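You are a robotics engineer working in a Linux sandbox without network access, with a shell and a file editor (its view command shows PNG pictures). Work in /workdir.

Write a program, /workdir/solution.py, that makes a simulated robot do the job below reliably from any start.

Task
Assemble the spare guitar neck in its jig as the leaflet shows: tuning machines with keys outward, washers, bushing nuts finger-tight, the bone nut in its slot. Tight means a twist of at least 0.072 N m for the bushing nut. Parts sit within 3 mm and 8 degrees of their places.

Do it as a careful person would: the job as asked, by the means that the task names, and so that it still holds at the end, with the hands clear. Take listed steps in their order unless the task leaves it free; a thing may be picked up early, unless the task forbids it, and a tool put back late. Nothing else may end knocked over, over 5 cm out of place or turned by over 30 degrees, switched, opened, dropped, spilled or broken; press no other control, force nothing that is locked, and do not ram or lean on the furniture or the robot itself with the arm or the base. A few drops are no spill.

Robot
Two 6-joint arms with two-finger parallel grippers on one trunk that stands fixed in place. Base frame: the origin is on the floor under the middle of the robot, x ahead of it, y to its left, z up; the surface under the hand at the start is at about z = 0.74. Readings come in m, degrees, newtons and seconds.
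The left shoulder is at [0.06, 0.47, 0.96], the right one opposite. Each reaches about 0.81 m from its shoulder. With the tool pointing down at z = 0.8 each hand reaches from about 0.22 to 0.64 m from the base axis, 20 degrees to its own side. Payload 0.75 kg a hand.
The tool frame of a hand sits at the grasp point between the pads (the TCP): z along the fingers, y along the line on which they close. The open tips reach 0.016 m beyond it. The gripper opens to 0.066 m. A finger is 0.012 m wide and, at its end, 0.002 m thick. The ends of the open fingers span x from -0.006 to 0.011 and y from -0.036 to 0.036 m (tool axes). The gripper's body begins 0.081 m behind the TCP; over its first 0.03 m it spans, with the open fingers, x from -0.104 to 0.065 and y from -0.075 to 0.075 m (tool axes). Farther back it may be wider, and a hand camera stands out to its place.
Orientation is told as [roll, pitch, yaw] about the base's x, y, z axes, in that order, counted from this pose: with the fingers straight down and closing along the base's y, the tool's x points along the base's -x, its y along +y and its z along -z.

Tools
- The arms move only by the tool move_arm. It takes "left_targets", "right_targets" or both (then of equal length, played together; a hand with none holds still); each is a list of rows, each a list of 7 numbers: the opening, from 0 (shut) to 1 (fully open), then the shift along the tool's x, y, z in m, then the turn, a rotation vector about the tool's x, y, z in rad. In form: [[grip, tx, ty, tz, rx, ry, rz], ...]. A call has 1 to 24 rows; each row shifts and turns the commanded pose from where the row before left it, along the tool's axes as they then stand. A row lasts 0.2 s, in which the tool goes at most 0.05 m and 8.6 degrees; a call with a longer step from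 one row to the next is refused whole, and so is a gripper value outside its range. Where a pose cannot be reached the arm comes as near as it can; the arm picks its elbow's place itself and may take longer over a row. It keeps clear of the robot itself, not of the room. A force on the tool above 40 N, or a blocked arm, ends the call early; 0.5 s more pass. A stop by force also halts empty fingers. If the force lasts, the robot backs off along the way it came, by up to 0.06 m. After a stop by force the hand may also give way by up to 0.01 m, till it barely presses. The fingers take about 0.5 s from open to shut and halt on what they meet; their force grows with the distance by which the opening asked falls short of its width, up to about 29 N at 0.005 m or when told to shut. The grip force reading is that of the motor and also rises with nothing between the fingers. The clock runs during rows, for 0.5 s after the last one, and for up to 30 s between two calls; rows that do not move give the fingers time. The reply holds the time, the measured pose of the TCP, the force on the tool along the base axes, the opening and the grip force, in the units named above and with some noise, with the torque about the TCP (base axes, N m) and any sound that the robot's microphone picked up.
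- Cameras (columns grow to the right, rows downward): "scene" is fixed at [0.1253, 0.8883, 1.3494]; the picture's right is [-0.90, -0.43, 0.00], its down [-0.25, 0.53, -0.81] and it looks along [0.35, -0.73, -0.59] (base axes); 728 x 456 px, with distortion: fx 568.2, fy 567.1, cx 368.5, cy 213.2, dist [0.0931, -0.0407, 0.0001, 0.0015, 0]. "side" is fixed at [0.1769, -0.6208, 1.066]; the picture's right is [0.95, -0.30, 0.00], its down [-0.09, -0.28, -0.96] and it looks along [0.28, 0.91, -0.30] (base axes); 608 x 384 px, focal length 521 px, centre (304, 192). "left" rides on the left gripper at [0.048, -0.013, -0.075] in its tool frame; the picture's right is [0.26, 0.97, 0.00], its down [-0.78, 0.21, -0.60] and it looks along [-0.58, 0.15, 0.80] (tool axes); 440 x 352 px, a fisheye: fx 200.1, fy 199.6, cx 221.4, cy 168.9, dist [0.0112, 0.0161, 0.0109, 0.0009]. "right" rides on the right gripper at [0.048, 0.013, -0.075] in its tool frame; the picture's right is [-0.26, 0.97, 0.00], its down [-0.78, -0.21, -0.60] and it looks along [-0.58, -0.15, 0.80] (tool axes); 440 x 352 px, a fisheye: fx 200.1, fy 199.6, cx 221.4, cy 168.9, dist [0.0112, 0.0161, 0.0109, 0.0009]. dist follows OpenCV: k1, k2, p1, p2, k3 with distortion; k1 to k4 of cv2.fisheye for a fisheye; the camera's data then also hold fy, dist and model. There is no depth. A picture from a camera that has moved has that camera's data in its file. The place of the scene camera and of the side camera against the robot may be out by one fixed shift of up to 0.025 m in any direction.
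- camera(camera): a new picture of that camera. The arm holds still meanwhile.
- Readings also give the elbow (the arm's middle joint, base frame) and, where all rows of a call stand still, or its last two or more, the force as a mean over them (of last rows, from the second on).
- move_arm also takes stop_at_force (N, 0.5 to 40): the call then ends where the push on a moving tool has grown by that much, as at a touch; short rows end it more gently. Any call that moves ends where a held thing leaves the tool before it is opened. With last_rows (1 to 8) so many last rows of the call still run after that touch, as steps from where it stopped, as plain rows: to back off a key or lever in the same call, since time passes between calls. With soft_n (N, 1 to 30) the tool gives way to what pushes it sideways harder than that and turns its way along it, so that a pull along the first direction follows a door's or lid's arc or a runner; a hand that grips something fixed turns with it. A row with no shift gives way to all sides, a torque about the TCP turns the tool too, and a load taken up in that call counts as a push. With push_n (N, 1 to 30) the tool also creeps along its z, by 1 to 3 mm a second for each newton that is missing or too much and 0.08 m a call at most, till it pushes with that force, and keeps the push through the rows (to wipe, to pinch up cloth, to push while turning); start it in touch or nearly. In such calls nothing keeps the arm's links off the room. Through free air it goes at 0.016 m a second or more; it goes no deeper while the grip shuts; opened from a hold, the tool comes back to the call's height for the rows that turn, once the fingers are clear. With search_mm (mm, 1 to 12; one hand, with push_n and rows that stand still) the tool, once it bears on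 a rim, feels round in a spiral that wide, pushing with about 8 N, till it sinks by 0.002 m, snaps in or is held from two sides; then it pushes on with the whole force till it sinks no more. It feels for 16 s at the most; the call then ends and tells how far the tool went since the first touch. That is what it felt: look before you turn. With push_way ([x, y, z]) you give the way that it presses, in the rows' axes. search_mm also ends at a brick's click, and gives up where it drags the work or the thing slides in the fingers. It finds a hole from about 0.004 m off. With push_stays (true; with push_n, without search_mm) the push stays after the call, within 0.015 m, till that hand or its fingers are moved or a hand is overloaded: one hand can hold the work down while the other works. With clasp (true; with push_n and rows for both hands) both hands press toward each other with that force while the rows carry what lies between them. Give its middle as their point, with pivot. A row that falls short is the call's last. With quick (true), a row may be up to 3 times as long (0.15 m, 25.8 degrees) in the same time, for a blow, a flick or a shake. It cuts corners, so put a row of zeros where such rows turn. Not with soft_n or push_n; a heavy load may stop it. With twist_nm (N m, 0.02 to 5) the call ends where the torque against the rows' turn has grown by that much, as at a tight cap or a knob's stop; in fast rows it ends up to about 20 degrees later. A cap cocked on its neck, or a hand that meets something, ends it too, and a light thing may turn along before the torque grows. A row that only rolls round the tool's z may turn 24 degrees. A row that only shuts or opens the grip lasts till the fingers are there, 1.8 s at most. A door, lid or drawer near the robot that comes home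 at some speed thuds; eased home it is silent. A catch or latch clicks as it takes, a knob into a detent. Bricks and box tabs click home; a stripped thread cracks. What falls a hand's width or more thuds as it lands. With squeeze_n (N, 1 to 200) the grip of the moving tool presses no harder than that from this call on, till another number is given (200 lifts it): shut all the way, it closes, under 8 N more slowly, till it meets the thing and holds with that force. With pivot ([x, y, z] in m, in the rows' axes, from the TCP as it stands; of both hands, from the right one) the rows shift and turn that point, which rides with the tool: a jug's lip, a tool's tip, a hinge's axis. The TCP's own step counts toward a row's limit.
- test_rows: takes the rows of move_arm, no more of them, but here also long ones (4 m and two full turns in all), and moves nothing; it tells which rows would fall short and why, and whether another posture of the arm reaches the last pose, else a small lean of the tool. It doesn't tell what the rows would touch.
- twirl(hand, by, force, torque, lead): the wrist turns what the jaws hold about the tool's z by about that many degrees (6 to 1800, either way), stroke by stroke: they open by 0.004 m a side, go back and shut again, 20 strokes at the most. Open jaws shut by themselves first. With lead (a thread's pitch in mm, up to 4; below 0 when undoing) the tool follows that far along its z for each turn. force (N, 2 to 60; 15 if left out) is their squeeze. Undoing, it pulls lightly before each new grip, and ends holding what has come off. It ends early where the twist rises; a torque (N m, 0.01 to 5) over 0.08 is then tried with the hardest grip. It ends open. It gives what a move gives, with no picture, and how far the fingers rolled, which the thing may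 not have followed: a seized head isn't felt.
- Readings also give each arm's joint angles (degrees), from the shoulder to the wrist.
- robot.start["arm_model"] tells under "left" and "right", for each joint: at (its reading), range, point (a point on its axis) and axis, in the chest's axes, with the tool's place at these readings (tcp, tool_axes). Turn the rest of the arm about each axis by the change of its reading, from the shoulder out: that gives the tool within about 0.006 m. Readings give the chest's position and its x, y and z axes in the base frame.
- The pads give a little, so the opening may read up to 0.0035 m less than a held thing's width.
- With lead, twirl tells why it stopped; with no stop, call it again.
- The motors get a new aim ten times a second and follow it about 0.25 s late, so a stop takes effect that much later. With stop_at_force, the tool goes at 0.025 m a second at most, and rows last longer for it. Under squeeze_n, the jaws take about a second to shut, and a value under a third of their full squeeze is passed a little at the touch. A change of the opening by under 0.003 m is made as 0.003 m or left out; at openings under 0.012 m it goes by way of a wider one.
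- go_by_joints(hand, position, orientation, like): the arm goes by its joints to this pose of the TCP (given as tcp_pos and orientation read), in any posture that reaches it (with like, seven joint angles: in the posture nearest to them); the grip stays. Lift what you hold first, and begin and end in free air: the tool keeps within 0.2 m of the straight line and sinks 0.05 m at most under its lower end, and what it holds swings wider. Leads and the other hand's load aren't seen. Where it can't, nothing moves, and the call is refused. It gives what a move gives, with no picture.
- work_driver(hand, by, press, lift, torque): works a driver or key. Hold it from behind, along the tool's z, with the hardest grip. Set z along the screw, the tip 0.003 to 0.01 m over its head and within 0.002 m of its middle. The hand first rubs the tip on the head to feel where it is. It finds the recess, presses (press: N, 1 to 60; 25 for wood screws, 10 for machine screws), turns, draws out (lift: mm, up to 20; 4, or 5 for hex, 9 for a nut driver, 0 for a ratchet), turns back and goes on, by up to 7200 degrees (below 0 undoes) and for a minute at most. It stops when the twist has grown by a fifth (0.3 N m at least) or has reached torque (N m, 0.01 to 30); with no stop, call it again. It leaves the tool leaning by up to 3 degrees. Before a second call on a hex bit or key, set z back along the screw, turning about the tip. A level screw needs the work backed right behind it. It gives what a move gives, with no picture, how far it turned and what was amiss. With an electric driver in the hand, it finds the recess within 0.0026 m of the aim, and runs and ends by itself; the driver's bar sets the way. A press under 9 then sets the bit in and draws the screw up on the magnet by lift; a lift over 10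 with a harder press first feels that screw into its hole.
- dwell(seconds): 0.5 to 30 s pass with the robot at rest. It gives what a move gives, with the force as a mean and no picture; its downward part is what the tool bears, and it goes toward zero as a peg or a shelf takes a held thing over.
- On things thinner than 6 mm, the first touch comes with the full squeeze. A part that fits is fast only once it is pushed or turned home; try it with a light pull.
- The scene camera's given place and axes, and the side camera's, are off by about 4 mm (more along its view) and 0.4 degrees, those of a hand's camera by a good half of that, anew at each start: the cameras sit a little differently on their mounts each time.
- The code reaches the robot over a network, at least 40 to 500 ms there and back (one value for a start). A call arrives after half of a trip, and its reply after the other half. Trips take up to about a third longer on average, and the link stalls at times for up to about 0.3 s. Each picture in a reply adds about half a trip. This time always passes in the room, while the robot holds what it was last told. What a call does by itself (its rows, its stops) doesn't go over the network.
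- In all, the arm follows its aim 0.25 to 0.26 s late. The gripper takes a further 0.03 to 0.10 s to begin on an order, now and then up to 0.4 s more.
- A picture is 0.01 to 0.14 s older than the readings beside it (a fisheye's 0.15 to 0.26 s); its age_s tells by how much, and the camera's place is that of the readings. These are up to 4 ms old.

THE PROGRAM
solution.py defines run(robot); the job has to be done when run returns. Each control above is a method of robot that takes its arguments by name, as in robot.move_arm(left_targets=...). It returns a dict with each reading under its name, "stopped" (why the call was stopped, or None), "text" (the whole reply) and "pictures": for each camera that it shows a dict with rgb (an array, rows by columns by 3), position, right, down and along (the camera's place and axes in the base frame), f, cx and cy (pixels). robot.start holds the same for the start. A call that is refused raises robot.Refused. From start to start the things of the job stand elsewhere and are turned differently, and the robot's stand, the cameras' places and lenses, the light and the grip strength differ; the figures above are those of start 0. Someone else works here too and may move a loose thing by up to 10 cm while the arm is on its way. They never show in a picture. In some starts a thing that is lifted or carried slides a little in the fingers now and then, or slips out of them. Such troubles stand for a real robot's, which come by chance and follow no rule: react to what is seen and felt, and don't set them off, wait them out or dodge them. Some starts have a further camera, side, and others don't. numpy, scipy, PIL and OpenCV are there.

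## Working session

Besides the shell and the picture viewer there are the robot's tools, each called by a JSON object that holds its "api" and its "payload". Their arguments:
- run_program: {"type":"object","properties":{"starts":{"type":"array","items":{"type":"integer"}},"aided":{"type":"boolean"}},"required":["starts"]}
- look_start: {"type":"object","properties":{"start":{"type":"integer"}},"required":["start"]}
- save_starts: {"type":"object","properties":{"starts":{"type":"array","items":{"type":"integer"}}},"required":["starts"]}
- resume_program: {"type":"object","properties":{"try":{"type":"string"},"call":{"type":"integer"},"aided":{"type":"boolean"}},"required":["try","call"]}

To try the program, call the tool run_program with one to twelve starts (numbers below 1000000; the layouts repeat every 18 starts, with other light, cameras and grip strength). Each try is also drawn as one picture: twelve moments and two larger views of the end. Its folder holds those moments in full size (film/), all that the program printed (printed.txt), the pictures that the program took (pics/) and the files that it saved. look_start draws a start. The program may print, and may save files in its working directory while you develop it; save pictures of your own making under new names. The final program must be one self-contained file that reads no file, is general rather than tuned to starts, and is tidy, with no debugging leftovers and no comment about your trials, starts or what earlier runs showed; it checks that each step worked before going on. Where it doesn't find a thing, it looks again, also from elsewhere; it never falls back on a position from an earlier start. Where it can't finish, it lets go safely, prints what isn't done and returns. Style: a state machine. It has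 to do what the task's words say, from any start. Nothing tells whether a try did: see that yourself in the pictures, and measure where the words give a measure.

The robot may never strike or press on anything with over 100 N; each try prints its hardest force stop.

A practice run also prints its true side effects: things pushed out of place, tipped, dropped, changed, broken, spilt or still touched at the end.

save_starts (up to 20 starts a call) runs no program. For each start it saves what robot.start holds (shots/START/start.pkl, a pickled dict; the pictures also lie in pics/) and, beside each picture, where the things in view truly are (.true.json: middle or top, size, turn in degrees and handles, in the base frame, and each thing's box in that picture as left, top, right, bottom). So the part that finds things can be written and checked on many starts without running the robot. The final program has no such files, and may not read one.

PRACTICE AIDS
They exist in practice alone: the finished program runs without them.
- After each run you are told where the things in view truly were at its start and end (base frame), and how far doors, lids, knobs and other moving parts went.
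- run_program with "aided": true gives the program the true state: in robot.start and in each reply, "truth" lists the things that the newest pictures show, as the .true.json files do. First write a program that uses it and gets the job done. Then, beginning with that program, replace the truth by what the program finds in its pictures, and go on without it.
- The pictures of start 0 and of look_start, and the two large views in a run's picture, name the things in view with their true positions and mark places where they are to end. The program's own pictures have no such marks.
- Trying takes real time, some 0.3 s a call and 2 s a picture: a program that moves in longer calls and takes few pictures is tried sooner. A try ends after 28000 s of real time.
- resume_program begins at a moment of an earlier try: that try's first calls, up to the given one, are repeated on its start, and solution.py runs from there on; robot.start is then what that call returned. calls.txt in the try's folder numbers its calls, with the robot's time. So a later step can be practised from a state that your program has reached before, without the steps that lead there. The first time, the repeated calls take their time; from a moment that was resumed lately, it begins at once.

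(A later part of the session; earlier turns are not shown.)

{"api": "run_program", "payload": {"starts": [1,2,3,4,5,8,11,12,13,14], "aided": true}}

```text
start 1: the program ran to its end; ended at 176 s after 102 calls; force stops 0; side effects: none; picture: runs/052_start1/film.png
truly, at the start (base frame, m): guitar neck middle [0.633, 0.215, 0.775], turned -90.0 degrees; tuning machine middle [0.374, 0.491, 0.76], turned -99.0 degrees; washer middle [0.407, 0.128, 0.749], turned -88.0 degrees; tuning machine middle [0.338, 0.353, 0.76], turned 160.0 degrees; washer middle [0.382, 0.087, 0.749], turned -95.0 degrees; tuning machine middle [0.407, 0.416, 0.76], turned 86.0 degrees; washer middle [0.376, 0.044, 0.749], turned -96.0 degrees; tuning machine middle [0.398, 0.328, 0.76], turned -163.0 degrees; washer middle [0.372, -0.011, 0.749], turned -92.0 degrees; tuning machine middle [0.366, 0.255, 0.76], turned -134.0 degrees; washer middle [0.417, -0.026, 0.749], turned -90.0 degrees; tuning machine middle [0.461, 0.479, 0.76], turned -169.0 degrees; washer middle [0.377, -0.071, 0.749], turned -81.0 degrees; bone nut middle [0.383, -0.103, 0.76], turned -90.0 degrees; bushing nut middle [0.458, 0.282, 0.746], turned 149.0 degrees; bushing nut middle [0.58, 0.096, 0.746], turned -104.0 degrees
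truly, at the end (base frame, m): guitar neck middle [0.633, 0.215, 0.775], turned -90.0 degrees; tuning machine middle [0.374, 0.491, 0.76], turned -99.0 degrees; washer middle [0.407, 0.128, 0.749], turned -88.0 degrees; tuning machine middle [0.338, 0.353, 0.76], turned 160.0 degrees; washer middle [0.382, 0.087, 0.749], turned -95.0 degrees; tuning machine middle [0.407, 0.416, 0.76], turned 86.0 degrees; washer middle [0.376, 0.044, 0.749], turned -96.0 degrees; tuning machine middle [0.398, 0.328, 0.76], turned -163.0 degrees; washer middle [0.372, -0.011, 0.749], turned -92.0 degrees; tuning machine middle [0.366, 0.255, 0.76], turned -134.0 degrees; washer middle [0.417, -0.026, 0.749], turned -90.0 degrees; tuning machine middle [0.461, 0.479, 0.76], turned -169.0 degrees; washer middle [0.377, -0.071, 0.749], turned -81.0 degrees; bone nut middle [0.383, -0.103, 0.76], turned -90.0 degrees; bushing nut middle [0.458, 0.282, 0.746], turned 149.0 degrees; bushing nut middle [0.58, 0.096, 0.746], turned -104.0 degrees
orient: the right hand does not find the jig
orient: the right hand does not find the jig
orient: the right hand does not find the jig
orient: the right hand does not find the jig
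orient: the right hand does not find the jig
orient: the right hand does not find the jig
Not done: a tuning machine is not in its pocket
Not done: a tuning machine is not in its pocket
Not done: a tuning machine is not in its pocket
Not done: a tuning machine is not in its pocket
Not done: a tuning machine is not in its pocket
Not done: a tuning machine is not in its pocket
Not done: the neck is not in the jig
Not done: a washer is not on its post
Not done: a washer is not on its post
Not done: a washer is not on its post
Not done: a washer is not on its post
Not done: a washer is not on its post
Not done: a washer is not on its post
Not done: a bushing nut is not tight
Not done: a bushing nut is not tight
Not done: a bushing nut is not tight
Not done: a bushing nut is not tight
Not done: a bushing nut is not tight
Not done: a bushing nut is not tight
Not done: a bone nut is not in its slot

start 2: the program ran to its end; ended at 89 s after 61 calls; force stops 0; side effects: none; picture: runs/052_start2/film.png
truly, at the start (base frame, m): guitar neck middle [0.633, 0.215, 0.775], turned -90.0 degrees; tuning machine middle [0.459, 0.32, 0.76], turned 166.0 degrees; washer middle [0.371, 0.088, 0.749], turned -89.0 degrees; tuning machine middle [0.376, 0.385, 0.76], turned -135.0 degrees; washer middle [0.391, 0.125, 0.749], turned -81.0 degrees; tuning machine middle [0.354, 0.177, 0.76], turned 60.0 degrees; washer middle [0.376, 0.043, 0.749], turned -78.0 degrees; tuning machine middle [0.37, 0.453, 0.76], turned -117.0 degrees; washer middle [0.416, 0.065, 0.749], turned -91.0 degrees; tuning machine middle [0.422, 0.254, 0.76], turned -86.0 degrees; washer middle [0.378, 0.008, 0.749], turned -98.0 degrees; tuning machine middle [0.453, 0.123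, 0.76], turned 140.0 degrees; washer middle [0.38, -0.042, 0.749], turned -77.0 degrees; bone nut middle [0.383, -0.103, 0.76], turned -90.0 degrees; bushing nut middle [0.58, 0.347, 0.746], turned 11.0 degrees; bushing nut middle [0.46, -0.03, 0.746], turned -96.0 degrees
truly, at the end (base frame, m): guitar neck middle [0.633, 0.215, 0.775], turned -90.0 degrees; tuning machine middle [0.459, 0.32, 0.76], turned 166.0 degrees; washer middle [0.371, 0.088, 0.749], turned -89.0 degrees; tuning machine middle [0.376, 0.385, 0.76], turned -135.0 degrees; washer middle [0.391, 0.125, 0.749], turned -81.0 degrees; tuning machine middle [0.354, 0.177, 0.76], turned 60.0 degrees; washer middle [0.376, 0.043, 0.749], turned -78.0 degrees; tuning machine middle [0.37, 0.453, 0.76], turned -117.0 degrees; washer middle [0.416, 0.065, 0.749], turned -91.0 degrees; tuning machine middle [0.422, 0.254, 0.76], turned -86.0 degrees; washer middle [0.378, 0.008, 0.749], turned -98.0 degrees; tuning machine middle [0.453, 0.123, 0.76], turned 140.0 degrees; washer middle [0.38, -0.042, 0.749], turned -77.0 degrees; bone nut middle [0.383, -0.103, 0.76], turned -90.0 degrees; bushing nut middle [0.58, 0.347, 0.746], turned 11.0 degrees; bushing nut middle [0.46, -0.03, 0.746], turned -96.0 degrees
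orient: the right hand does not find the jig
orient: the right hand does not find the jig
orient: the right hand does not find the jig
orient: the right hand does not find the jig
orient: the right hand does not find the jig
orient: the right hand does not find the jig
Not done: a tuning machine is not in its pocket
Not done: a tuning machine is not in its pocket
Not done: a tuning machine is not in its pocket
Not done: a tuning machine is not in its pocket
Not done: a tuning machine is not in its pocket
Not done: a tuning machine is not in its pocket
Not done: the neck is not in the jig
Not done: a washer is not on its post
Not done: a washer is not on its post
Not done: a washer is not on its post
Not done: a washer is not on its post
Not done: a washer is not on its post
Not done: a washer is not on its post
Not done: a bushing nut is not tight
Not done: a bushing nut is not tight
Not done: a bushing nut is not tight
Not done: a bushing nut is not tight
Not done: a bushing nut is not tight
Not done: a bushing nut is not tight
Not done: a bone nut is not in its slot

start 3: the program ran to its end; ended at 1668 s after 973 calls; force stops 0; side effects: none; picture: runs/052_start3/film.png
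truly, at the start (base frame, m): guitar neck middle [0.633, 0.215, 0.775], turned -90.0 degrees; tuning machine middle [0.361, 0.183, 0.76], turned -16.0 degrees; washer middle [0.375, 0.114, 0.749], turned -88.0 degrees; tuning machine middle [0.363, 0.528, 0.76], turned 124.0 degrees; washer middle [0.403, 0.079, 0.757], turned -90.0 degrees; tuning machine middle [0.426, 0.384, 0.76], turned 155.0 degrees; washer middle [0.389, 0.042, 0.749], turned -95.0 degrees; tuning machine middle [0.421, 0.225, 0.76], turned -149.0 degrees; washer middle [0.403, 0.007, 0.757], turned -90.0 degrees; tuning machine middle [0.443, 0.023, 0.76], turned -178.0 degrees; washer middle [0.403, -0.029, 0.757], turned -90.0 degrees; tuning machine middle [0.423, 0.321, 0.76], turned -118.0 degrees; washer middle [0.392, -0.063, 0.753], turned -95.0 degrees; bone nut middle [0.383, -0.103, 0.76], turned -90.0 degrees; bushing nut middle [0.403, -0.168, 0.746], turned 104.0 degrees; bushing nut middle [0.429, 0.281, 0.746], turned 23.0 degrees
truly, at the end (base frame, m): guitar neck middle [0.517, 0.215, 0.783], turned -90.0 degrees; tuning machine middle [0.554, 0.015, 0.78], turned -90.0 degrees; washer middle [0.54, 0.015, 0.786], turned -108.0 degrees; tuning machine middle [0.554, -0.025, 0.78], turned -90.0 degrees; washer middle [0.54, -0.025, 0.786], turned -84.0 degrees; tuning machine middle [0.554, -0.065, 0.78], turned -90.0 degrees; washer middle [0.494, 0.015, 0.786], turned -143.0 degrees; tuning machine middle [0.48, -0.025, 0.78], turned 89.0 degrees; washer middle [0.494, -0.025, 0.786], turned -93.0 degrees; tuning machine middle [0.48, -0.065, 0.78], turned 90.0 degrees; washer middle [0.494, -0.065, 0.786], turned -95.0 degrees; tuning machine middle [0.48, 0.015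, 0.78], turned 90.0 degrees; washer middle [0.54, -0.065, 0.786], turned 128.0 degrees; bone nut middle [0.516, 0.073, 0.795], turned -90.0 degrees; bushing nut middle [0.494, -0.025, 0.79], turned 54.0 degrees; bushing nut middle [0.494, 0.015, 0.79], turned -34.0 degrees
machines: a tuning machine does not go into its pocket
machines: a tuning machine does not go into its pocket

start 4: the program ran to its end; ended at 1754 s after 986 calls; force stops 0; side effects: none; picture: runs/052_start4/film.png
truly, at the start (base frame, m): guitar neck middle [0.633, 0.215, 0.775], turned -90.0 degrees; tuning machine middle [0.401, 0.576, 0.76], turned 65.0 degrees; washer middle [0.385, 0.115, 0.749], turned -91.0 degrees; tuning machine middle [0.368, 0.233, 0.76], turned -128.0 degrees; washer middle [0.403, 0.079, 0.757], turned -90.0 degrees; tuning machine middle [0.449, 0.151, 0.76], turned -149.0 degrees; washer middle [0.368, 0.043, 0.754], turned -97.0 degrees; tuning machine middle [0.374, 0.295, 0.76], turned -91.0 degrees; washer middle [0.374, 0.005, 0.749], turned -80.0 degrees; tuning machine middle [0.452, 0.487, 0.76], turned -48.0 degrees; washer middle [0.389, -0.028, 0.749], turned -88.0 degrees; tuning machine middle [0.438, 0.343, 0.76], turned 14.0 degrees; washer middle [0.37, -0.064, 0.753], turned -84.0 degrees; bone nut middle [0.383, -0.103, 0.76], turned -90.0 degrees; bushing nut middle [0.442, 0.391, 0.746], turned 173.0 degrees; bushing nut middle [0.504, -0.163, 0.746], turned -18.0 degrees
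truly, at the end (base frame, m): guitar neck middle [0.516, 0.215, 0.783], turned -90.0 degrees; tuning machine middle [0.554, -0.025, 0.78], turned -90.0 degrees; washer middle [0.46, 0.056, 0.741], turned -63.0 degrees; tuning machine middle [0.48, -0.065, 0.78], turned 90.0 degrees; washer middle [0.54, -0.024, 0.786], turned -94.0 degrees; tuning machine middle [0.48, 0.015, 0.78], turned 90.0 degrees; washer middle [0.539, 0.016, 0.786], turned -127.0 degrees; tuning machine middle [0.48, -0.025, 0.78], turned 89.0 degrees; washer middle [0.492, -0.066, 0.786], turned 98.0 degrees; tuning machine middle [0.554, 0.015, 0.78], turned -90.0 degrees; washer middle [0.493, -0.025, 0.786], turned -37.0 degrees; tuning machine middle [0.554, -0.065, 0.78], turned -90.0 degrees; washer middle [0.54, -0.065, 0.786], turned -63.0 degrees; bone nut middle [0.383, -0.103, 0.76], turned -90.0 degrees; bushing nut middle [0.442, 0.391, 0.746], turned 173.0 degrees; bushing nut middle [0.504, -0.163, 0.746], turned -18.0 degrees
machines: a tuning machine does not go into its pocket
machines: a tuning machine stands askew in its pocket
neck: stopped in row 6 (left hand): the held thing left the tool; the commanded pose is now the measured one
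neck: the neck is not down in the jig
neck: the fingers have lost the neck
washers: stopped in row 6 (left hand): the held thing left the tool; the commanded pose is now the measured one
washers: stopped in row 9 (left hand): the held thing left the tool; the commanded pose is now the measured one
washers: the fingers have missed a washer
washers: stopped in row 5 (right hand): the held thing left the tool; the commanded pose is now the measured one
washers: no washer can be reached
washers: no washer can be reached
washers: no washer can be reached
washers: no washer can be reached
washers: no washer can be reached
Not done: a washer is not on its post
Not done: a bushing nut is not tight
Not done: a bushing nut is not tight
Not done: a bushing nut is not tight
Not done: a bushing nut is not tight
Not done: a bushing nut is not tight
Not done: a bushing nut is not tight
Not done: a bone nut is not in its slot

start 5: the program ran to its end; ended at 1086 s after 604 calls; force stops 0; side effects: none; picture: runs/052_start5/film.png
truly, at the start (base frame, m): guitar neck middle [0.533, 0.115, 0.775], turned -90.0 degrees; tuning machine middle [0.33, 0.478, 0.76], turned -96.0 degrees; washer middle [0.284, 0.026, 0.749], turned -83.0 degrees; tuning machine middle [0.256, 0.248, 0.76], turned 80.0 degrees; washer middle [0.279, -0.012, 0.749], turned -98.0 degrees; tuning machine middle [0.352, 0.238, 0.76], turned 43.0 degrees; washer middle [0.316, -0.043, 0.749], turned -92.0 degrees; tuning machine middle [0.244, 0.38, 0.76], turned 63.0 degrees; washer middle [0.282, -0.087, 0.749], turned -103.0 degrees; tuning machine middle [0.239, 0.116, 0.76], turned -135.0 degrees; washer middle [0.286, -0.124, 0.749], turned -84.0 degrees; tuning machine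 middle [0.323, 0.099, 0.76], turned -112.0 degrees; washer middle [0.273, -0.162, 0.749], turned -88.0 degrees; bone nut middle [0.283, -0.203, 0.76], turned -90.0 degrees; bushing nut middle [0.469, 0.01, 0.746], turned 115.0 degrees; bushing nut middle [0.269, -0.229, 0.754], turned -174.0 degrees
truly, at the end (base frame, m): guitar neck middle [0.533, 0.115, 0.775], turned -90.0 degrees; tuning machine middle [0.454, -0.085, 0.78], turned -90.0 degrees; washer middle [0.284, 0.026, 0.749], turned -83.0 degrees; tuning machine middle [0.454, -0.165, 0.78], turned -90.0 degrees; washer middle [0.279, -0.012, 0.749], turned -98.0 degrees; tuning machine middle [0.36, -0.086, 0.769], turned 93.0 degrees; washer middle [0.316, -0.043, 0.749], turned -92.0 degrees; tuning machine middle [0.454, -0.125, 0.78], turned -90.0 degrees; washer middle [0.282, -0.087, 0.749], turned -103.0 degrees; tuning machine middle [0.12, 0.131, 0.056], turned 143.0 degrees; washer middle [0.286, -0.124, 0.749], turned -84.0 degrees; tuning machine middle [0.38, -0.125, 0.78], turned 90.0 degrees; washer middle [0.273, -0.162, 0.749], turned -88.0 degrees; bone nut middle [0.283, -0.203, 0.76], turned -90.0 degrees; bushing nut middle [0.353, 0.012, 0.746], turned 67.0 degrees; bushing nut middle [0.269, -0.229, 0.754], turned -174.0 degrees
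machines: stopped in row 5 (right hand): the held thing left the tool; the commanded pose is now the measured one
machines: no loose tuning machine is in sight
machines: no loose tuning machine is in sight
machines: no loose tuning machine is in sight
machines: no loose tuning machine is in sight
machines: a tuning machine is not where it was
Not done: a tuning machine is not in its pocket
Not done: the neck is not in the jig
Not done: a washer is not on its post
Not done: a washer is not on its post
Not done: a washer is not on its post
Not done: a washer is not on its post
Not done: a washer is not on its post
Not done: a washer is not on its post
Not done: a bushing nut is not tight
Not done: a bushing nut is not tight
Not done: a bushing nut is not tight
Not done: a bushing nut is not tight
Not done: a bushing nut is not tight
Not done: a bushing nut is not tight
Not done: a bone nut is not in its slot

start 8: the program ran to its end; ended at 1760 s after 1188 calls; force stops 0; side effects: none; picture: runs/052_start8/film.png
truly, at the start (base frame, m): guitar neck middle [0.583, 0.115, 0.775], turned -90.0 degrees; tuning machine middle [0.312, 0.288, 0.76], turned -155.0 degrees; washer middle [0.318, -0.011, 0.749], turned -86.0 degrees; tuning machine middle [0.374, 0.444, 0.76], turned 46.0 degrees; washer middle [0.321, -0.049, 0.749], turned -85.0 degrees; tuning machine middle [0.33, 0.369, 0.76], turned 160.0 degrees; washer middle [0.353, -0.057, 0.757], turned -90.0 degrees; tuning machine middle [0.319, 0.175, 0.76], turned -75.0 degrees; washer middle [0.335, -0.091, 0.749], turned -85.0 degrees; tuning machine middle [0.395, 0.152, 0.76], turned -24.0 degrees; washer middle [0.321, -0.146, 0.749], turned -99.0 degrees; tuning machine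 middle [0.326, 0.1, 0.76], turned -138.0 degrees; washer middle [0.365, -0.158, 0.749], turned -88.0 degrees; bone nut middle [0.333, -0.203, 0.76], turned -90.0 degrees; bushing nut middle [0.537, 0.246, 0.746], turned 31.0 degrees; bushing nut middle [0.4, -0.055, 0.746], turned -107.0 degrees
truly, at the end (base frame, m): guitar neck middle [0.468, 0.115, 0.783], turned -90.0 degrees; tuning machine middle [0.43, -0.085, 0.78], turned 89.0 degrees; washer middle [0.49, -0.125, 0.786], turned -119.0 degrees; tuning machine middle [0.504, -0.125, 0.78], turned -90.0 degrees; washer middle [0.49, -0.085, 0.786], turned -89.0 degrees; tuning machine middle [0.504, -0.165, 0.78], turned -90.0 degrees; washer middle [0.444, -0.085, 0.786], turned -123.0 degrees; tuning machine middle [0.43, -0.125, 0.78], turned 89.0 degrees; washer middle [0.49, -0.165, 0.786], turned 144.0 degrees; tuning machine middle [0.504, -0.085, 0.78], turned -91.0 degrees; washer middle [0.444, -0.165, 0.786], turned -131.0 degrees; tuning machine middle [0.43, -0.165, 0.78], turned 90.0 degrees; washer middle [0.444, -0.124, 0.786], turned -65.0 degrees; bone nut middle [0.466, -0.027, 0.795], turned -90.0 degrees; bushing nut middle [0.444, -0.085, 0.79], turned 119.0 degrees; bushing nut middle [0.49, -0.125, 0.79], turned -74.0 degrees
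machines: a tuning machine does not go into its pocket
machines: a tuning machine is not where it was
neck: the neck is not where it should be
neck: the neck is not where it should be
washers: stopped in row 3 (right hand): the held thing left the tool; the commanded pose is now the measured one
nuts: stopped in row 4 (left hand): the held thing left the tool; the commanded pose is now the measured one
nuts: stopped in row 7 (left hand): the held thing left the tool; the commanded pose is now the measured one
bone: the bone nut is not down in its slot

start 11: the program ran to its end; ended at 1341 s after 629 calls; force stops 0; side effects: nk tuner1 on the floor; picture: runs/052_start11/film.png
truly, at the start (base frame, m): guitar neck middle [0.633, 0.215, 0.775], turned -90.0 degrees; tuning machine middle [0.408, 0.401, 0.76], turned 125.0 degrees; washer middle [0.374, 0.122, 0.749], turned -97.0 degrees; tuning machine middle [0.406, 0.533, 0.76], turned -68.0 degrees; washer middle [0.403, 0.079, 0.757], turned -90.0 degrees; tuning machine middle [0.453, 0.106, 0.76], turned -131.0 degrees; washer middle [0.374, 0.045, 0.749], turned -98.0 degrees; tuning machine middle [0.448, 0.315, 0.76], turned -88.0 degrees; washer middle [0.403, 0.007, 0.757], turned -90.0 degrees; tuning machine middle [0.342, 0.329, 0.76], turned 19.0 degrees; washer middle [0.38, -0.025, 0.749], turned -95.0 degrees; tuning machine middle [0.35, 0.212, 0.76], turned 92.0 degrees; washer middle [0.417, -0.065, 0.749], turned -86.0 degrees; bone nut middle [0.383, -0.103, 0.76], turned -90.0 degrees; bushing nut middle [0.59, 0.294, 0.746], turned -108.0 degrees; bushing nut middle [0.327, 0.172, 0.746], turned 99.0 degrees
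truly, at the end (base frame, m): guitar neck middle [0.633, 0.215, 0.775], turned -90.0 degrees; tuning machine middle [0.554, -0.065, 0.78], turned -90.0 degrees; washer middle [0.374, 0.122, 0.749], turned -97.0 degrees; tuning machine middle [-0.163, 0.171, 0.011], turned 79.0 degrees; washer middle [0.403, 0.079, 0.757], turned -90.0 degrees; tuning machine middle [0.555, -0.025, 0.781], turned -90.0 degrees; washer middle [0.374, 0.045, 0.749], turned -98.0 degrees; tuning machine middle [0.48, -0.025, 0.78], turned 90.0 degrees; washer middle [0.403, 0.007, 0.757], turned -90.0 degrees; tuning machine middle [0.48, 0.015, 0.78], turned 90.0 degrees; washer middle [0.38, -0.025, 0.749], turned -95.0 degrees; tuning machine middle [0.554, 0.015, 0.78], turned -90.0 degrees; washer middle [0.417, -0.065, 0.749], turned -86.0 degrees; bone nut middle [0.383, -0.103, 0.76], turned -90.0 degrees; bushing nut middle [0.59, 0.294, 0.746], turned -108.0 degrees; bushing nut middle [0.327, 0.172, 0.746], turned 99.0 degrees
machines: a tuning machine is not where it was
machines: stopped in row 5 (left hand): the held thing left the tool; the commanded pose is now the measured one
machines: a tuning machine does not go into its pocket
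machines: a tuning machine does not go into its pocket
machines: no loose tuning machine is in sight
machines: no loose tuning machine is in sight
machines: no loose tuning machine is in sight
machines: no loose tuning machine is in sight
machines: no loose tuning machine is in sight
Not done: a tuning machine is not in its pocket
Not done: the neck is not in the jig
Not done: a washer is not on its post
Not done: a washer is not on its post
Not done: a washer is not on its post
Not done: a washer is not on its post
Not done: a washer is not on its post
Not done: a washer is not on its post
Not done: a bushing nut is not tight
Not done: a bushing nut is not tight
Not done: a bushing nut is not tight
Not done: a bushing nut is not tight
Not done: a bushing nut is not tight
Not done: a bushing nut is not tight
Not done: a bone nut is not in its slot

start 12: the program ran to its end; ended at 776 s after 437 calls; force stops 0; side effects: none; picture: runs/052_start12/film.png
truly, at the start (base frame, m): guitar neck middle [0.633, 0.215, 0.775], turned -90.0 degrees; tuning machine middle [0.349, 0.547, 0.76], turned -159.0 degrees; washer middle [0.406, 0.128, 0.749], turned -99.0 degrees; tuning machine middle [0.378, 0.429, 0.76], turned 170.0 degrees; washer middle [0.384, 0.093, 0.749], turned -99.0 degrees; tuning machine middle [0.427, 0.509, 0.76], turned -51.0 degrees; washer middle [0.378, 0.042, 0.749], turned -64.0 degrees; tuning machine middle [0.418, 0.276, 0.76], turned -39.0 degrees; washer middle [0.391, 0.008, 0.753], turned -97.0 degrees; tuning machine middle [0.339, 0.342, 0.76], turned -32.0 degrees; washer middle [0.403, -0.029, 0.757], turned -90.0 degrees; tuning machine middle [0.462, 0.11, 0.76], turned -180.0 degrees; washer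 middle [0.377, -0.068, 0.749], turned -59.0 degrees; bone nut middle [0.383, -0.103, 0.76], turned -90.0 degrees; bushing nut middle [0.589, 0.363, 0.746], turned 70.0 degrees; bushing nut middle [0.421, 0.192, 0.746], turned 21.0 degrees
truly, at the end (base frame, m): guitar neck middle [0.633, 0.215, 0.775], turned -90.0 degrees; tuning machine middle [0.454, 0.175, 0.76], turned -171.0 degrees; washer middle [0.406, 0.128, 0.749], turned -99.0 degrees; tuning machine middle [0.436, 0.235, 0.76], turned 90.0 degrees; washer middle [0.384, 0.093, 0.749], turned -99.0 degrees; tuning machine middle [0.427, 0.509, 0.76], turned -51.0 degrees; washer middle [0.378, 0.042, 0.749], turned -64.0 degrees; tuning machine middle [0.378, 0.186, 0.76], turned 95.0 degrees; washer middle [0.391, 0.008, 0.753], turned -97.0 degrees; tuning machine middle [0.556, 0.015, 0.78], turned -90.0 degrees; washer middle [0.403, -0.029, 0.757], turned -90.0 degrees; tuning machine middle [0.462, 0.11, 0.76], turned -180.0 degrees; washer middle [0.377, -0.068, 0.749], turned -59.0 degrees; bone nut middle [0.383, -0.103, 0.76], turned -90.0 degrees; bushing nut middle [0.589, 0.363, 0.746], turned 70.0 degrees; bushing nut middle [0.421, 0.192, 0.746], turned 21.0 degrees
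machines: a tuning machine stands askew in its pocket
machines: a tuning machine does not go into its pocket
machines: a tuning machine does not go into its pocket
machines: a tuning machine is not where it was
machines: a tuning machine does not go into its pocket
Not done: a tuning machine is not in its pocket
Not done: a tuning machine is not in its pocket
Not done: a tuning machine is not in its pocket
Not done: a tuning machine is not in its pocket
Not done: a tuning machine is not in its pocket
Not done: a tuning machine is not in its pocket
Not done: the neck is not in the jig
Not done: a washer is not on its post
Not done: a washer is not on its post
Not done: a washer is not on its post
Not done: a washer is not on its post
Not done: a washer is not on its post
Not done: a washer is not on its post
Not done: a bushing nut is not tight
Not done: a bushing nut is not tight
Not done: a bushing nut is not tight
Not done: a bushing nut is not tight
Not done: a bushing nut is not tight
Not done: a bushing nut is not tight
Not done: a bone nut is not in its slot

start 13: the program ran to its end; ended at 951 s after 513 calls; force stops 0; side effects: none; picture: runs/052_start13/film.png
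truly, at the start (base frame, m): guitar neck middle [0.583, 0.115, 0.775], turned -90.0 degrees; tuning machine middle [0.34, 0.323, 0.76], turned 84.0 degrees; washer middle [0.364, 0.018, 0.753], turned -84.0 degrees; tuning machine middle [0.319, 0.394, 0.76], turned -53.0 degrees; washer middle [0.353, -0.021, 0.757], turned -90.0 degrees; tuning machine middle [0.293, 0.243, 0.76], turned -87.0 degrees; washer middle [0.326, -0.056, 0.749], turned -107.0 degrees; tuning machine middle [0.406, 0.277, 0.76], turned 163.0 degrees; washer middle [0.353, -0.093, 0.757], turned -90.0 degrees; tuning machine middle [0.314, 0.139, 0.76], turned 100.0 degrees; washer middle [0.353, -0.129, 0.757], turned -90.0 degrees; tuning machine middle [0.401, -0.141, 0.76], turned 131.0 degrees; washer middle [0.327, -0.167, 0.749], turned -91.0 degrees; bone nut middle [0.333, -0.203, 0.76], turned -90.0 degrees; bushing nut middle [0.535, 0.158, 0.746], turned 179.0 degrees; bushing nut middle [0.395, 0.044, 0.746], turned -138.0 degrees
truly, at the end (base frame, m): guitar neck middle [0.583, 0.115, 0.775], turned -90.0 degrees; tuning machine middle [0.504, -0.125, 0.78], turned -90.0 degrees; washer middle [0.364, 0.018, 0.753], turned -84.0 degrees; tuning machine middle [0.504, -0.085, 0.78], turned -90.0 degrees; washer middle [0.353, -0.021, 0.757], turned -90.0 degrees; tuning machine middle [0.43, -0.085, 0.78], turned 90.0 degrees; washer middle [0.326, -0.056, 0.749], turned -107.0 degrees; tuning machine middle [0.504, -0.165, 0.78], turned -90.0 degrees; washer middle [0.353, -0.093, 0.757], turned -90.0 degrees; tuning machine middle [0.407, -0.219, 0.76], turned -173.0 degrees; washer middle [0.353, -0.129, 0.757], turned -90.0 degrees; tuning machine middle [0.4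, -0.137, 0.76], turned 133.0 degrees; washer middle [0.327, -0.167, 0.749], turned -91.0 degrees; bone nut middle [0.333, -0.203, 0.76], turned -90.0 degrees; bushing nut middle [0.535, 0.158, 0.746], turned 179.0 degrees; bushing nut middle [0.395, 0.044, 0.746], turned -138.0 degrees
machines: a tuning machine does not go into its pocket
machines: a tuning machine is not where it was
machines: a tuning machine does not go into its pocket
machines: a tuning machine is not where it was
machines: a tuning machine does not go into its pocket
Not done: a tuning machine is not in its pocket
Not done: a tuning machine is not in its pocket
Not done: the neck is not in the jig
Not done: a washer is not on its post
Not done: a washer is not on its post
Not done: a washer is not on its post
Not done: a washer is not on its post
Not done: a washer is not on its post
Not done: a washer is not on its post
Not done: a bushing nut is not tight
Not done: a bushing nut is not tight
Not done: a bushing nut is not tight
Not done: a bushing nut is not tight
Not done: a bushing nut is not tight
Not done: a bushing nut is not tight
Not done: a bone nut is not in its slot

start 14: the program ran to its end; ended at 1584 s after 912 calls; force stops 0; side effects: none; picture: runs/052_start14/film.png
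truly, at the start (base frame, m): guitar neck middle [0.633, 0.215, 0.775], turned -90.0 degrees; tuning machine middle [0.433, 0.46, 0.76], turned 154.0 degrees; washer middle [0.391, 0.126, 0.749], turned -86.0 degrees; tuning machine middle [0.361, 0.498, 0.76], turned 17.0 degrees; washer middle [0.378, 0.09, 0.749], turned -105.0 degrees; tuning machine middle [0.352, 0.355, 0.76], turned -81.0 degrees; washer middle [0.389, 0.047, 0.749], turned -93.0 degrees; tuning machine middle [0.427, 0.321, 0.76], turned 121.0 degrees; washer middle [0.414, 0.006, 0.753], turned -88.0 degrees; tuning machine middle [0.391, 0.257, 0.76], turned -97.0 degrees; washer middle [0.38, -0.026, 0.749], turned -100.0 degrees; tuning machine middle [0.434, 0.168, 0.76], turned 97.0 degrees; washer middle [0.38, -0.065, 0.749], turned -87.0 degrees; bone nut middle [0.383, -0.103, 0.76], turned -90.0 degrees; bushing nut middle [0.587, 0.323, 0.746], turned -137.0 degrees; bushing nut middle [0.404, 0.219, 0.746], turned -59.0 degrees
truly, at the end (base frame, m): guitar neck middle [0.518, 0.215, 0.783], turned -90.0 degrees; tuning machine middle [0.554, -0.025, 0.78], turned -90.0 degrees; tuning machine middle [0.554, 0.015, 0.78], turned -90.0 degrees; washer middle [0.494, 0.015, 0.786], turned -150.0 degrees; tuning machine middle [0.554, -0.065, 0.78], turned -91.0 degrees; washer middle [0.54, 0.015, 0.786], turned -114.0 degrees; tuning machine middle [0.48, -0.065, 0.78], turned 89.0 degrees; washer middle [0.539, -0.025, 0.786], turned -130.0 degrees; tuning machine middle [0.48, -0.025, 0.78], turned 90.0 degrees; washer middle [0.538, -0.066, 0.786], turned -85.0 degrees; tuning machine middle [0.48, 0.015, 0.78], turned 90.0 degrees; washer middle [0.494, -0.065,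 0.786], turned -70.0 degrees; bone nut middle [0.383, -0.103, 0.76], turned -90.0 degrees; bushing nut middle [0.4, 0.333, 0.746], turned 178.0 degrees; bushing nut middle [0.494, 0.015, 0.79], turned -96.0 degrees; bushing nut middle [0.697, 0.205, 0.746], turned 116.0 degrees
machines: a tuning machine does not go into its pocket
nuts: a bushing nut is not where it was
nuts: a bushing nut cannot be moved from where it lies
nuts: a bushing nut cannot be moved from where it lies
nuts: a bushing nut cannot be moved from where it lies
nuts: a bushing nut cannot be moved from where it lies
Not done: a bushing nut is not tight
Not done: a bushing nut is not tight
Not done: a bone nut is not in its slot
```

```bash
cd /workdir; awk 'NR%6==1' tmp/watch.txt | head -30; for s in 1 2; do echo == $s; head -12 runs/052_start$s/debug.txt; done
```

```text
05:04:05 391 0.79 1
05:07:05 1629 4.54 37
05:10:06 1909 14.80 33
05:13:07 1752 2.76 33
05:16:07 1662 1.12 33
05:19:07 1709 1.63 33
05:22:08 1635 1.79 30
05:25:08 1520 1.68 25
05:28:08 1359 2.55 22
05:31:09 1129 0.51 17
05:34:09 962 0.44 14
05:37:10 551 0.16 5
05:40:10 361 0.07 2
== 1
5 jig 35 [ 468.8 -416.1] -45.5
9 orient right 35 [-146.6   52.7] -7.0 0 1
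13 orient right 35 [-21.  175.4] -15.0 0 1
17 orient right 34 [-97.  107.4] -15.0 0 1
17 TROUBLE orient Trouble('the right hand does not find the jig')
17 == state (20, 'recover', 0) t=31
19 == state (20, 'search', 0) t=34
24 orient right 35 [-148.8   42.3] -14.0 0 1
28 orient right 34 [-96.3 155.6] 4.5 0 1
32 orient right 34 [-65.  147.4] -15.0 0 1
32 TROUBLE orient Trouble('the right hand does not find the jig')
32 == state (20, 'recover', 1) t=55
== 2
5 jig 35 [547.5   4.3] -146.0
9 orient right 38 [-121.  -128.6] -15.0 0 1
13 orient right 38 [25.  -4.6] 15.0 0 1
17 orient right 38 [-125.  -136.6] -15.0 0 1
17 TROUBLE orient Trouble('the right hand does not find the jig')
17 == state (20, 'recover', 0) t=28
19 == state (20, 'search', 0) t=31
24 orient right 36 [  19. -157.] 2.5 0 1
28 orient right 37 [-101.  -120.6] -15.0 0 1
32 orient right 35 [  60.8 -161.7] 14.0 0 1
32 TROUBLE orient Trouble('the right hand does not find the jig')
32 == state (20, 'recover', 1) t=48
```

```bash
cd /workdir && for s in 3 4 5 8 11 12 13 14; do echo == $s; grep -E " seat |TROUBLE| machine \(" runs/052_start$s/debug.txt | sed 's/TROUBLE/!!/; s/  */ /g' | cut -c1-80 | grep -v "washers\|nuts" | head -48 | paste -sd'|' ; done | cut -c1-2600
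```

```text
== 3
87 seat [-0.2 0.5 1.1] 0.2 -0.0|91 machine (23.0, 40.0) [-0.8 0.2 -0.1] 2.8 0.7|141 seat [-2.2 -0. 0.3] 0.3 -0.2|151 seat [-2.4 0.2 -0.3] 0.2 -0.0|161 seat [-2.5 0.8 0.2] 0.1 0.0|171 seat [-2.3 0.7 0.2] 0.1 -0.0|173 !! machines Trouble('a tuning machine does not go into its pocket')|204 seat [-0.4 -0.2 -0.1] 0.4 -0.2|208 machine (23.0, 0.0) [-0.4 0.1 -0.4] 1.1 0.4|254 seat [-0.4 0.4 -0.9] 0.1 0.0|258 machine (23.0, -40.0) [-0.9 0.6 -0.9] 1.8 -0.8|280 seat [-1. 0.8 2. ] 0.5 0.0|290 seat [-0.8 0.3 2. ] 0.4 -0.1|300 seat [-0.4 0.2 1.8] 0.1 0.1|310 seat [-2.8 2.9 2.6] 0.8 -0.0|312 !! machines Trouble('a tuning machine does not go into its pocket')|346 seat [-0.8 0.1 1.9] 0.3 0.0|356 seat [-0.6 0.1 -0.7] 0.3 -0.3|360 machine (-23.0, 40.0) [0.1 0.6 0.1] 4.0 -1.9|382 seat [-0.3 0.2 -0.2] 0.5 0.1|386 machine (-23.0, 0.0) [0. 0.5 0.1] 2.2 -0.5|438 seat [-0.6 -0.3 -0.5] 0.1 -0.0|442 machine (-23.0, -40.0) [-0.4 0.1 -0.2] 1.7 -1.5|452 machine (23.0, 40.0) [-0.6 0.2 -0.6] 0.2 0.9|452 machine (-23.0, 40.0) [-0.6 0.2 -0.2] 1.1 -1.5|452 machine (23.0, 0.0) [-0.4 0. 0.4] 2.5 0.0|452 machine (-23.0, -40.0) [-0. 0.5 -0.4] 1.4 -1.5|452 machine (23.0, -40.0) [-0.5 -0.4 -0.3] 2.6 -0.4|452 machine (-23.0, 0.0) [-0.1 0.2 -0.1] 2.0 -0.6
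== 4
109 seat [-0.7 0.7 0.5] 0.3 0.1|113 machine (23.0, 40.0) [-0.7 0.2 -0.4] 3.5 1.2|159 seat [1.8 1.5 2.9] 0.9 0.0|169 seat [-1.3 0.9 -0.5] 0.1 0.1|179 seat [-1. 0.6 0.9] 0.4 0.1|183 machine (23.0, 0.0) [-0.9 0.6 0.1] 1.3 -1.0|228 seat [-1. 0.4 -0.5] 0.1 0.2|232 machine (23.0, -40.0) [-0.9 0.7 -0.7] 1.4 -1.2|262 seat [-1.1 -0.3 -0. ] 0.2 0.3|266 machine (-23.0, 40.0) [-0.6 -0.7 0.2] 2.0 -0.8|287 seat [-3.5 3.4 3.6] 1.2 -0.2|297 seat [-3.4 4. 3.8] 1.0 -0.0|307 seat [-4. 4.3 3.9] 1.3 -0.3|317 seat [-2.7 4.6 4.2] 0.9 -0.1|319 !! machines Trouble('a tuning machine does not go into its pocket')|364 seat [-0.6 -0.2 -0.7] 0.3 -0.2|368 machine (-23.0, 0.0) [ 0.5 0. -0.1] 2.5 -1.0|411 seat [-0.5 -0.1 -0.6] 0.0 -0.2|415 machine (-23.0, -40.0) [-0.2 -1.1 -0.3] 7.6 -1.4|415 !! machines Trouble('a tuning machine stands askew in its pocket')|441 seat [ 0.1 -0.9 0.1] 0.2 -0.2|445 machine (-23.0, -40.0) [-0.4 -0.6 -0.8] 2.0 -0.5|454 machine (23.0, 0.0) [-0.3 0.1 -0.4] 1.5 -0.1|454 machine (-23.0, 40.0) [-0.4 0.2 -0.3] 1.8 -2.0|454 machine (23.0, 40.0) [-0.4 0.1 -0.7] 0.6 1.2|454 machine (-23.0, -40.0) [-0.4 -0.3 -0.1] 0.5 -0.7|454 machine (23.0, -40.0) [-0.3 -0.2 -0.9] 3.0 -0.2|454 machine (-23.0, 0.0) [-0.1 0.3 -0.3] 2.4 -1.6|482 !! neck Stopped('stopped in row 6 (left hand): the held thing left the tool;|568 !! neck Trouble('the neck is not down in the jig')|581 machine (23.0, 0.0) [-0.6 -0.1 -0.1] 3.7 -0.3|581 machine (-23.0, 40.0) [-0.3 0.3 -0.3] 1.2 -0.5|581 machine (23.0, 40.0) [-0.5 0.1 0.1] 3.1 0.2|581 machine (-23.0, -40.0) [-0.3 -0.4 -0. ] 0.8 -0.3|581 machine (23.0, -40.0) [-0.6 0.1 -0.2] 4.5 -1.0|581 machine (-23.0, 0.0) [-0.6 -0.2 -0.4] 1.9 -1.5|620 !! neck Trouble('the fingers have lost the neck')
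== 5
134 !! machines Stopped('stopped in row 5 (right hand): the held thing left the |197 seat [-0.1 0.4 -1.2] 0.3 -0.1|201 machine (23.0, 40.0) [-0.9 0.4 -1. ] 3.6 1.2|244 seat [ 0.3 0.1 -1.5] 0.6 -0.2|248 machine (23.0, 0.0) [-0.8 0.3 -0.3] 5.0 1.1|299 seat [-1.6 0.4 -1.5] 0.0 0.1|309 seat [ 0.1 0.6 -0.7] 0.4 -0.2|313 machine (23.0, -40.0) [-1.1 0.4 -1. ] 1.0 0.7|355 seat [-0.7 -0.4 -0.6] 0.5 0.0|359 machine (-23.0, 40.0) [-0.8 -0.9 0. ] 2.9 0.1|407 seat [-0.3 -0.3 -1.2] 0.3 0.1|411 machine (-23.0, 0.0) [-0.3 -0.2 -0.8] 1.4 -1.1|411 !! machines Missing('no loose tuning machine is in sight')|455 !! machines Missing('no loose tuning machine is in sight')|501 !! machines Missing('no loose tuning machine is in sight')|546 !! machines Missing('no loose tuning machine is in sight')|597 !! machines Trouble('a tuning machine is not where it was')
== 8
112 seat [-2.2 -0.1 0.8] 0.2 -0.5|122 seat [-2.6 0. 0.1] 0.3 -0.1|132 seat [2. 0.1 2.3] 0.9 -0.3|142 seat [1.2 0.2 3.3] 0.7 -0.4|144 !! machines Trouble('a tuning machine does not go into its pocket')|180 seat [-0.2 -0.1 -1.4] 0.1 -0.0|184 machine (23.0, 40.0) [-0.3 -0.7 -0.2] 1.4 0.6|225 seat [-1. 0.4 -0.3] 0.4 0.3|229 machine (23.0, 0.0) [-0.7 0.1 -0.5] 1.6 -0.5|280 seat [-0.4 0.2 -0.3] 0.3 0.1|284 machine (23.0, -40.0) [-0.5 -0.4 0.2] 0.9 0.9|336 seat [-1.1 -0.7 0.8] 0.4 -0.2|340 machine (-23.0, 40.0) [-0.7 -0.2 0. ] 2.4 -0.2|383 seat [-0.3 -0.1 -0.2] 0.2 -0.2|387 machine (-23.0, 0.0) [-0.5 -0.1 0.2] 1.6 -1.7|390 !! machines Trouble('a tuning machine is not where it was')|442 seat [ 0.1 -0.1 0.2] 0.1 0.2|446 machine (-23.0, -40.0) [-0.4 -0.5 -0.3] 2.2 -0.3|454 machine (23.0, -40.0) [-0.6 -0.3 0.1] 2.3 0.5|454 machine (23.0, 40.0) [-0.7 0.2 0.1] 2.8 1.8|454 machine (23.0, 0.0) [-0.4 0.5 -0.5] 1.6 0.9|454 machine (-23.0, 40.0) [-0.4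 -0.8 0.2] 3.7 -1.6|454 machine (-23.0, 0.0) [-0.4 -0.7 0. ] 1.7 -1.5|454 machine (-23.0, -40.0) [-0.2 0. -0. ] 2.4 -1.0|511 !! neck Trouble('the neck is not where it should be')|529 machine (23.0, -40.0) [-0.8 -0.4 -0.2] 1.3 0.4|529 machine (23.0, 40.0) [-0.6 -0.2 -0.1] 2.5 0.7|529 machine (23.0, 0.0) [-0.6 0.2 -0.3] 1.1 0.9|529 machine (-23.0, 40.0) [-0.4 -0.3 0.2] 2.4 -1.3|529 machine (-23.0, 0.0) [-0.5 -0.5 -0.1] 1.9 -2.1|529 machine (-23.0, -40.0) [-0.3 -0. -0.1] 1.1 -0.8|599 !! neck Trouble('the neck is not where it should be')|617 machine (23.0, -40.0) [-0.9 -0.3 0.1] 2.2 0.0|617 machine (23.0, 40.0) [-0.7 0.1 -0.1] 2.3 1.4|617 machine (23.0, 0.0) [-0.6 0.2 -0.3] 1.4 1.3|617 machine (-23.0, 40.0) [-0.5 -0.5 -0. ] 2.8 -1.0|617 machine (-23.0, 0.0) [-0.5 -0.5 0.2] 0.9 -1.6|617 machine (-23.0, -40.0) [-0.4 -0.2 -0. ] 0.6 -1.0|1149 !! bone Trouble('the bone nut is not down in its slot')
== 11
89 seat [-0.1 -0.1 0.8] 0.1 0.1|93 machine (23.0, 40.0) [-0.6 -0.2 -0.1] 1.9 0.5|138 seat [-0.2 0.2 0.7] 0.0 -0.3|142 machine (23.0, 0.0) [-0.6 0.1 -0.6] 3.9 -0.5|146 !! machines Trouble('a tuning machine is not where it was')|168 !! machines Stopped('stopped in row 5 (left hand): the held thing left the t|236 seat [-1.8 -0. 0. ] 0.2 -0.3|246 seat [-2. 0.6 0.6] 0.2 -0.1|256 seat [-2. 1. 0.7] 0.1 -0.1|266 seat [-2.2 1.2 0.2] 0.2 -0.1|268 !! machines Trouble('a tuning machine does not go into its pocket')|302 seat [-1.5 0.8 0.1] 0.1 -0.0|312 seat [-1.4 1.1 0.6] 0.2 0.2|322 seat [3.1 0.8 2.5] 1.0 -0.1|332 seat [2.4 0.9 2.3] 0.9 0.1|334 !! machines Trouble('a tuning machine does not go into its pocket')|369 seat [-0.8 0.2 -0.3] 0.4 -0.3|373 machine (23.0, -40.0) [-0.2 0.1 -0.1] 1.1 -0.3|396 seat [-5.8 0.1 2.3] 1.0 0.2|406 seat [-1. 0.1 -0.6] 0.2 -0.0|410 machine (-23.0, 40.0) [ 0.6 0.6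 -0.6] 3.5 -0.2|432 seat [-1.6 0.3 -1.2] 0.1 -0.0|442 seat [-1.5 0.4 -1.1] 0.5 -0.0|446 machine (-23.0, 0.0) [ 0.1 0.6 -0.4] 2.8 -0.3|446 !! machines Missing('no loose tuning machine is in sight')|490 !! machines Missing('no loose tuning machine is in sight')|535 !! machines Missing('no loose tuning machine is in sight')|581 !! machines Missing('no loose tuning machine is in sight')|626 !! machines Missing('no loose tuning machine is in sight')
== 12
159 seat [ 1.1 -0.1 1. ] 0.4 0.0|163 machine (23.0, 40.0) [-0.2 -0. -0.3] 6.0 -0.3|163 !! machines Trouble('a tuning machine stands askew in its pocket')|197 seat [ -5. -15.7 9.2] 1.6 -1.4|208 seat [ -4.6 -16. 10.1] 1.9 -1.4|219 seat [ -5.2 -15.3 9.9] 1.8 -1.2|230 seat [ -6.1 -15.8 9.8] 1.7 -1.5|232 !! machines Trouble('a tuning machine does not go into its pocket')|278 seat [ -5. -14.8 10.7] 1.6 -1.3|289 seat [ -1. -13.7 13.4] 2.3 -1.2|300 seat [ -4.8 -14.6 10.8] 1.8 -1.1|311 seat [ -5. -14.7 10.4] 1.9 -1.0|313 !! machines Trouble('a tuning machine does not go into its pocket')|335 !! machines Trouble('a tuning machine is not where it was')|381 seat [ -6.2 -14.9 10.3] 1.6 -1.1|392 seat [13. -3.7 19.2] 2.7 0.3|403 seat [10.9 -6.2 17.6] 3.2 -0.0|414 seat [ -8.5 -15.7 8.6] 1.4 -1.5|416 !! machines Trouble('a tuning machine does not go into its pocket')
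== 13
116 seat [-0.5 0. -0.8] 0.1 0.1|120 machine (23.0, 40.0) [-0.2 -0.5 -0.5] 0.6 -0.7|161 seat [-0.7 0.2 0.3] 0.3 0.0|165 machine (23.0, 0.0) [-1.1 0.4 -0.5] 1.0 -1.6|208 seat [-1.3 0.2 -0.3] 0.2 -0.2|212 machine (23.0, -40.0) [-0.7 0.7 -0.8] 1.2 -0.2|255 seat [-0.5 -0.3 -1.6] 0.1 0.3|259 machine (-23.0, 40.0) [-0.6 0.7 -0.1] 1.8 -2.2|307 seat [-3.6 -0.4 2.5] 0.5 0.1|317 seat [-4.4 -0.8 3.7] 1.2 -0.5|327 seat [-3.6 -0.6 2.8] 1.3 -0.1|337 seat [-4.1 -0.5 3.8] 1.4 -0.2|339 !! machines Trouble('a tuning machine does not go into its pocket')|352 !! machines Trouble('a tuning machine is not where it was')|389 seat [-4.6 -0.5 3.2] 1.0 -0.3|399 seat [-3.5 -0.2 2.2] 1.1 -0.1|409 seat [-3.7 -0.4 2.9] 1.2 -0.5|419 seat [-4. -0.4 4.3] 1.2 -0.4|421 !! machines Trouble('a tuning machine does not go into its pocket')|435 !! machines Trouble('a tuning machine is not where it was')|466 seat [-4.1 -0.4 2.8] 1.1 -0.2|476 seat [-4.8 -0.4 3.7] 1.3 -0.3|486 seat [-4.4 -2. 5.6] 1.7 -0.1|496 seat [-4.3 -0.2 3.9] 1.2 -0.5|498 !! machines Trouble('a tuning machine does not go into its pocket')
== 14
87 seat [ 0.3 -0.5 2.8] 0.2 -0.2|97 seat [ 0.6 -0.2 3.1] 0.4 0.2|107 seat [-0.3 0. 1.4] 0.2 0.1|111 machine (23.0, 40.0) [-0.5 -0.1 -0.7] 0.9 0.1|161 seat [-1.9 0.4 0.6] 0.1 -0.3|171 seat [-1.9 0.6 0.7] 0.2 -0.0|181 seat [-1.9 0.7 0.7] 0.1 0.1|191 seat [-1.9 1. 0.8] 0.1 -0.2|193 !! machines Trouble('a tuning machine does not go into its pocket')|227 seat [-2.6 1. 0.8] 0.2 -0.2|237 seat [-1. 1.2 2.4] 0.6 0.1|247 seat [-0.9 1.1 0.4] 0.4 0.1|251 machine (23.0, 0.0) [-0.4 0.6 0.3] 3.4 -1.0|295 seat [-0.5 0.2 -0.2] 0.2 -0.1|299 machine (23.0, -40.0) [-0.7 -0.1 -0.5] 2.2 -0.3|321 seat [-0.4 0.2 -0.7] 0.2 -0.1|325 machine (-23.0, 40.0) [-0.5 -0.4 0.1] 2.5 -1.4|347 seat [-1.3 -0.2 -1.2] 0.3 0.1|351 machine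 (-23.0, 0.0) [ 0. -0. -0.3] 2.0 0.1|395 seat [-0.4 -0.7 -0.8] 0.2 -0.1|399 machine (-23.0, -40.0) [-0.1 0.2 -0.1] 1.1 -1.7|408 machine (23.0, 40.0) [-0.4 -0. -0.5] 0.6 0.7|408 machine (23.0, 0.0) [-0.5 0.1 -0.5] 0.8 0.4|408 machine (-23.0, 40.0) [-0.4 0.2 -0.5] 1.2 -1.6|408 machine (-23.0, -40.0) [-0.3 0.4 -0.4] 1.1 -1.6|408 machine (23.0, -40.0) [-0.1 -0.3 -0.5] 3.2 -0.3|408 machine (-23.0, 0.0) [-0.1 0.1 -0.1] 1.1 -0.9
```

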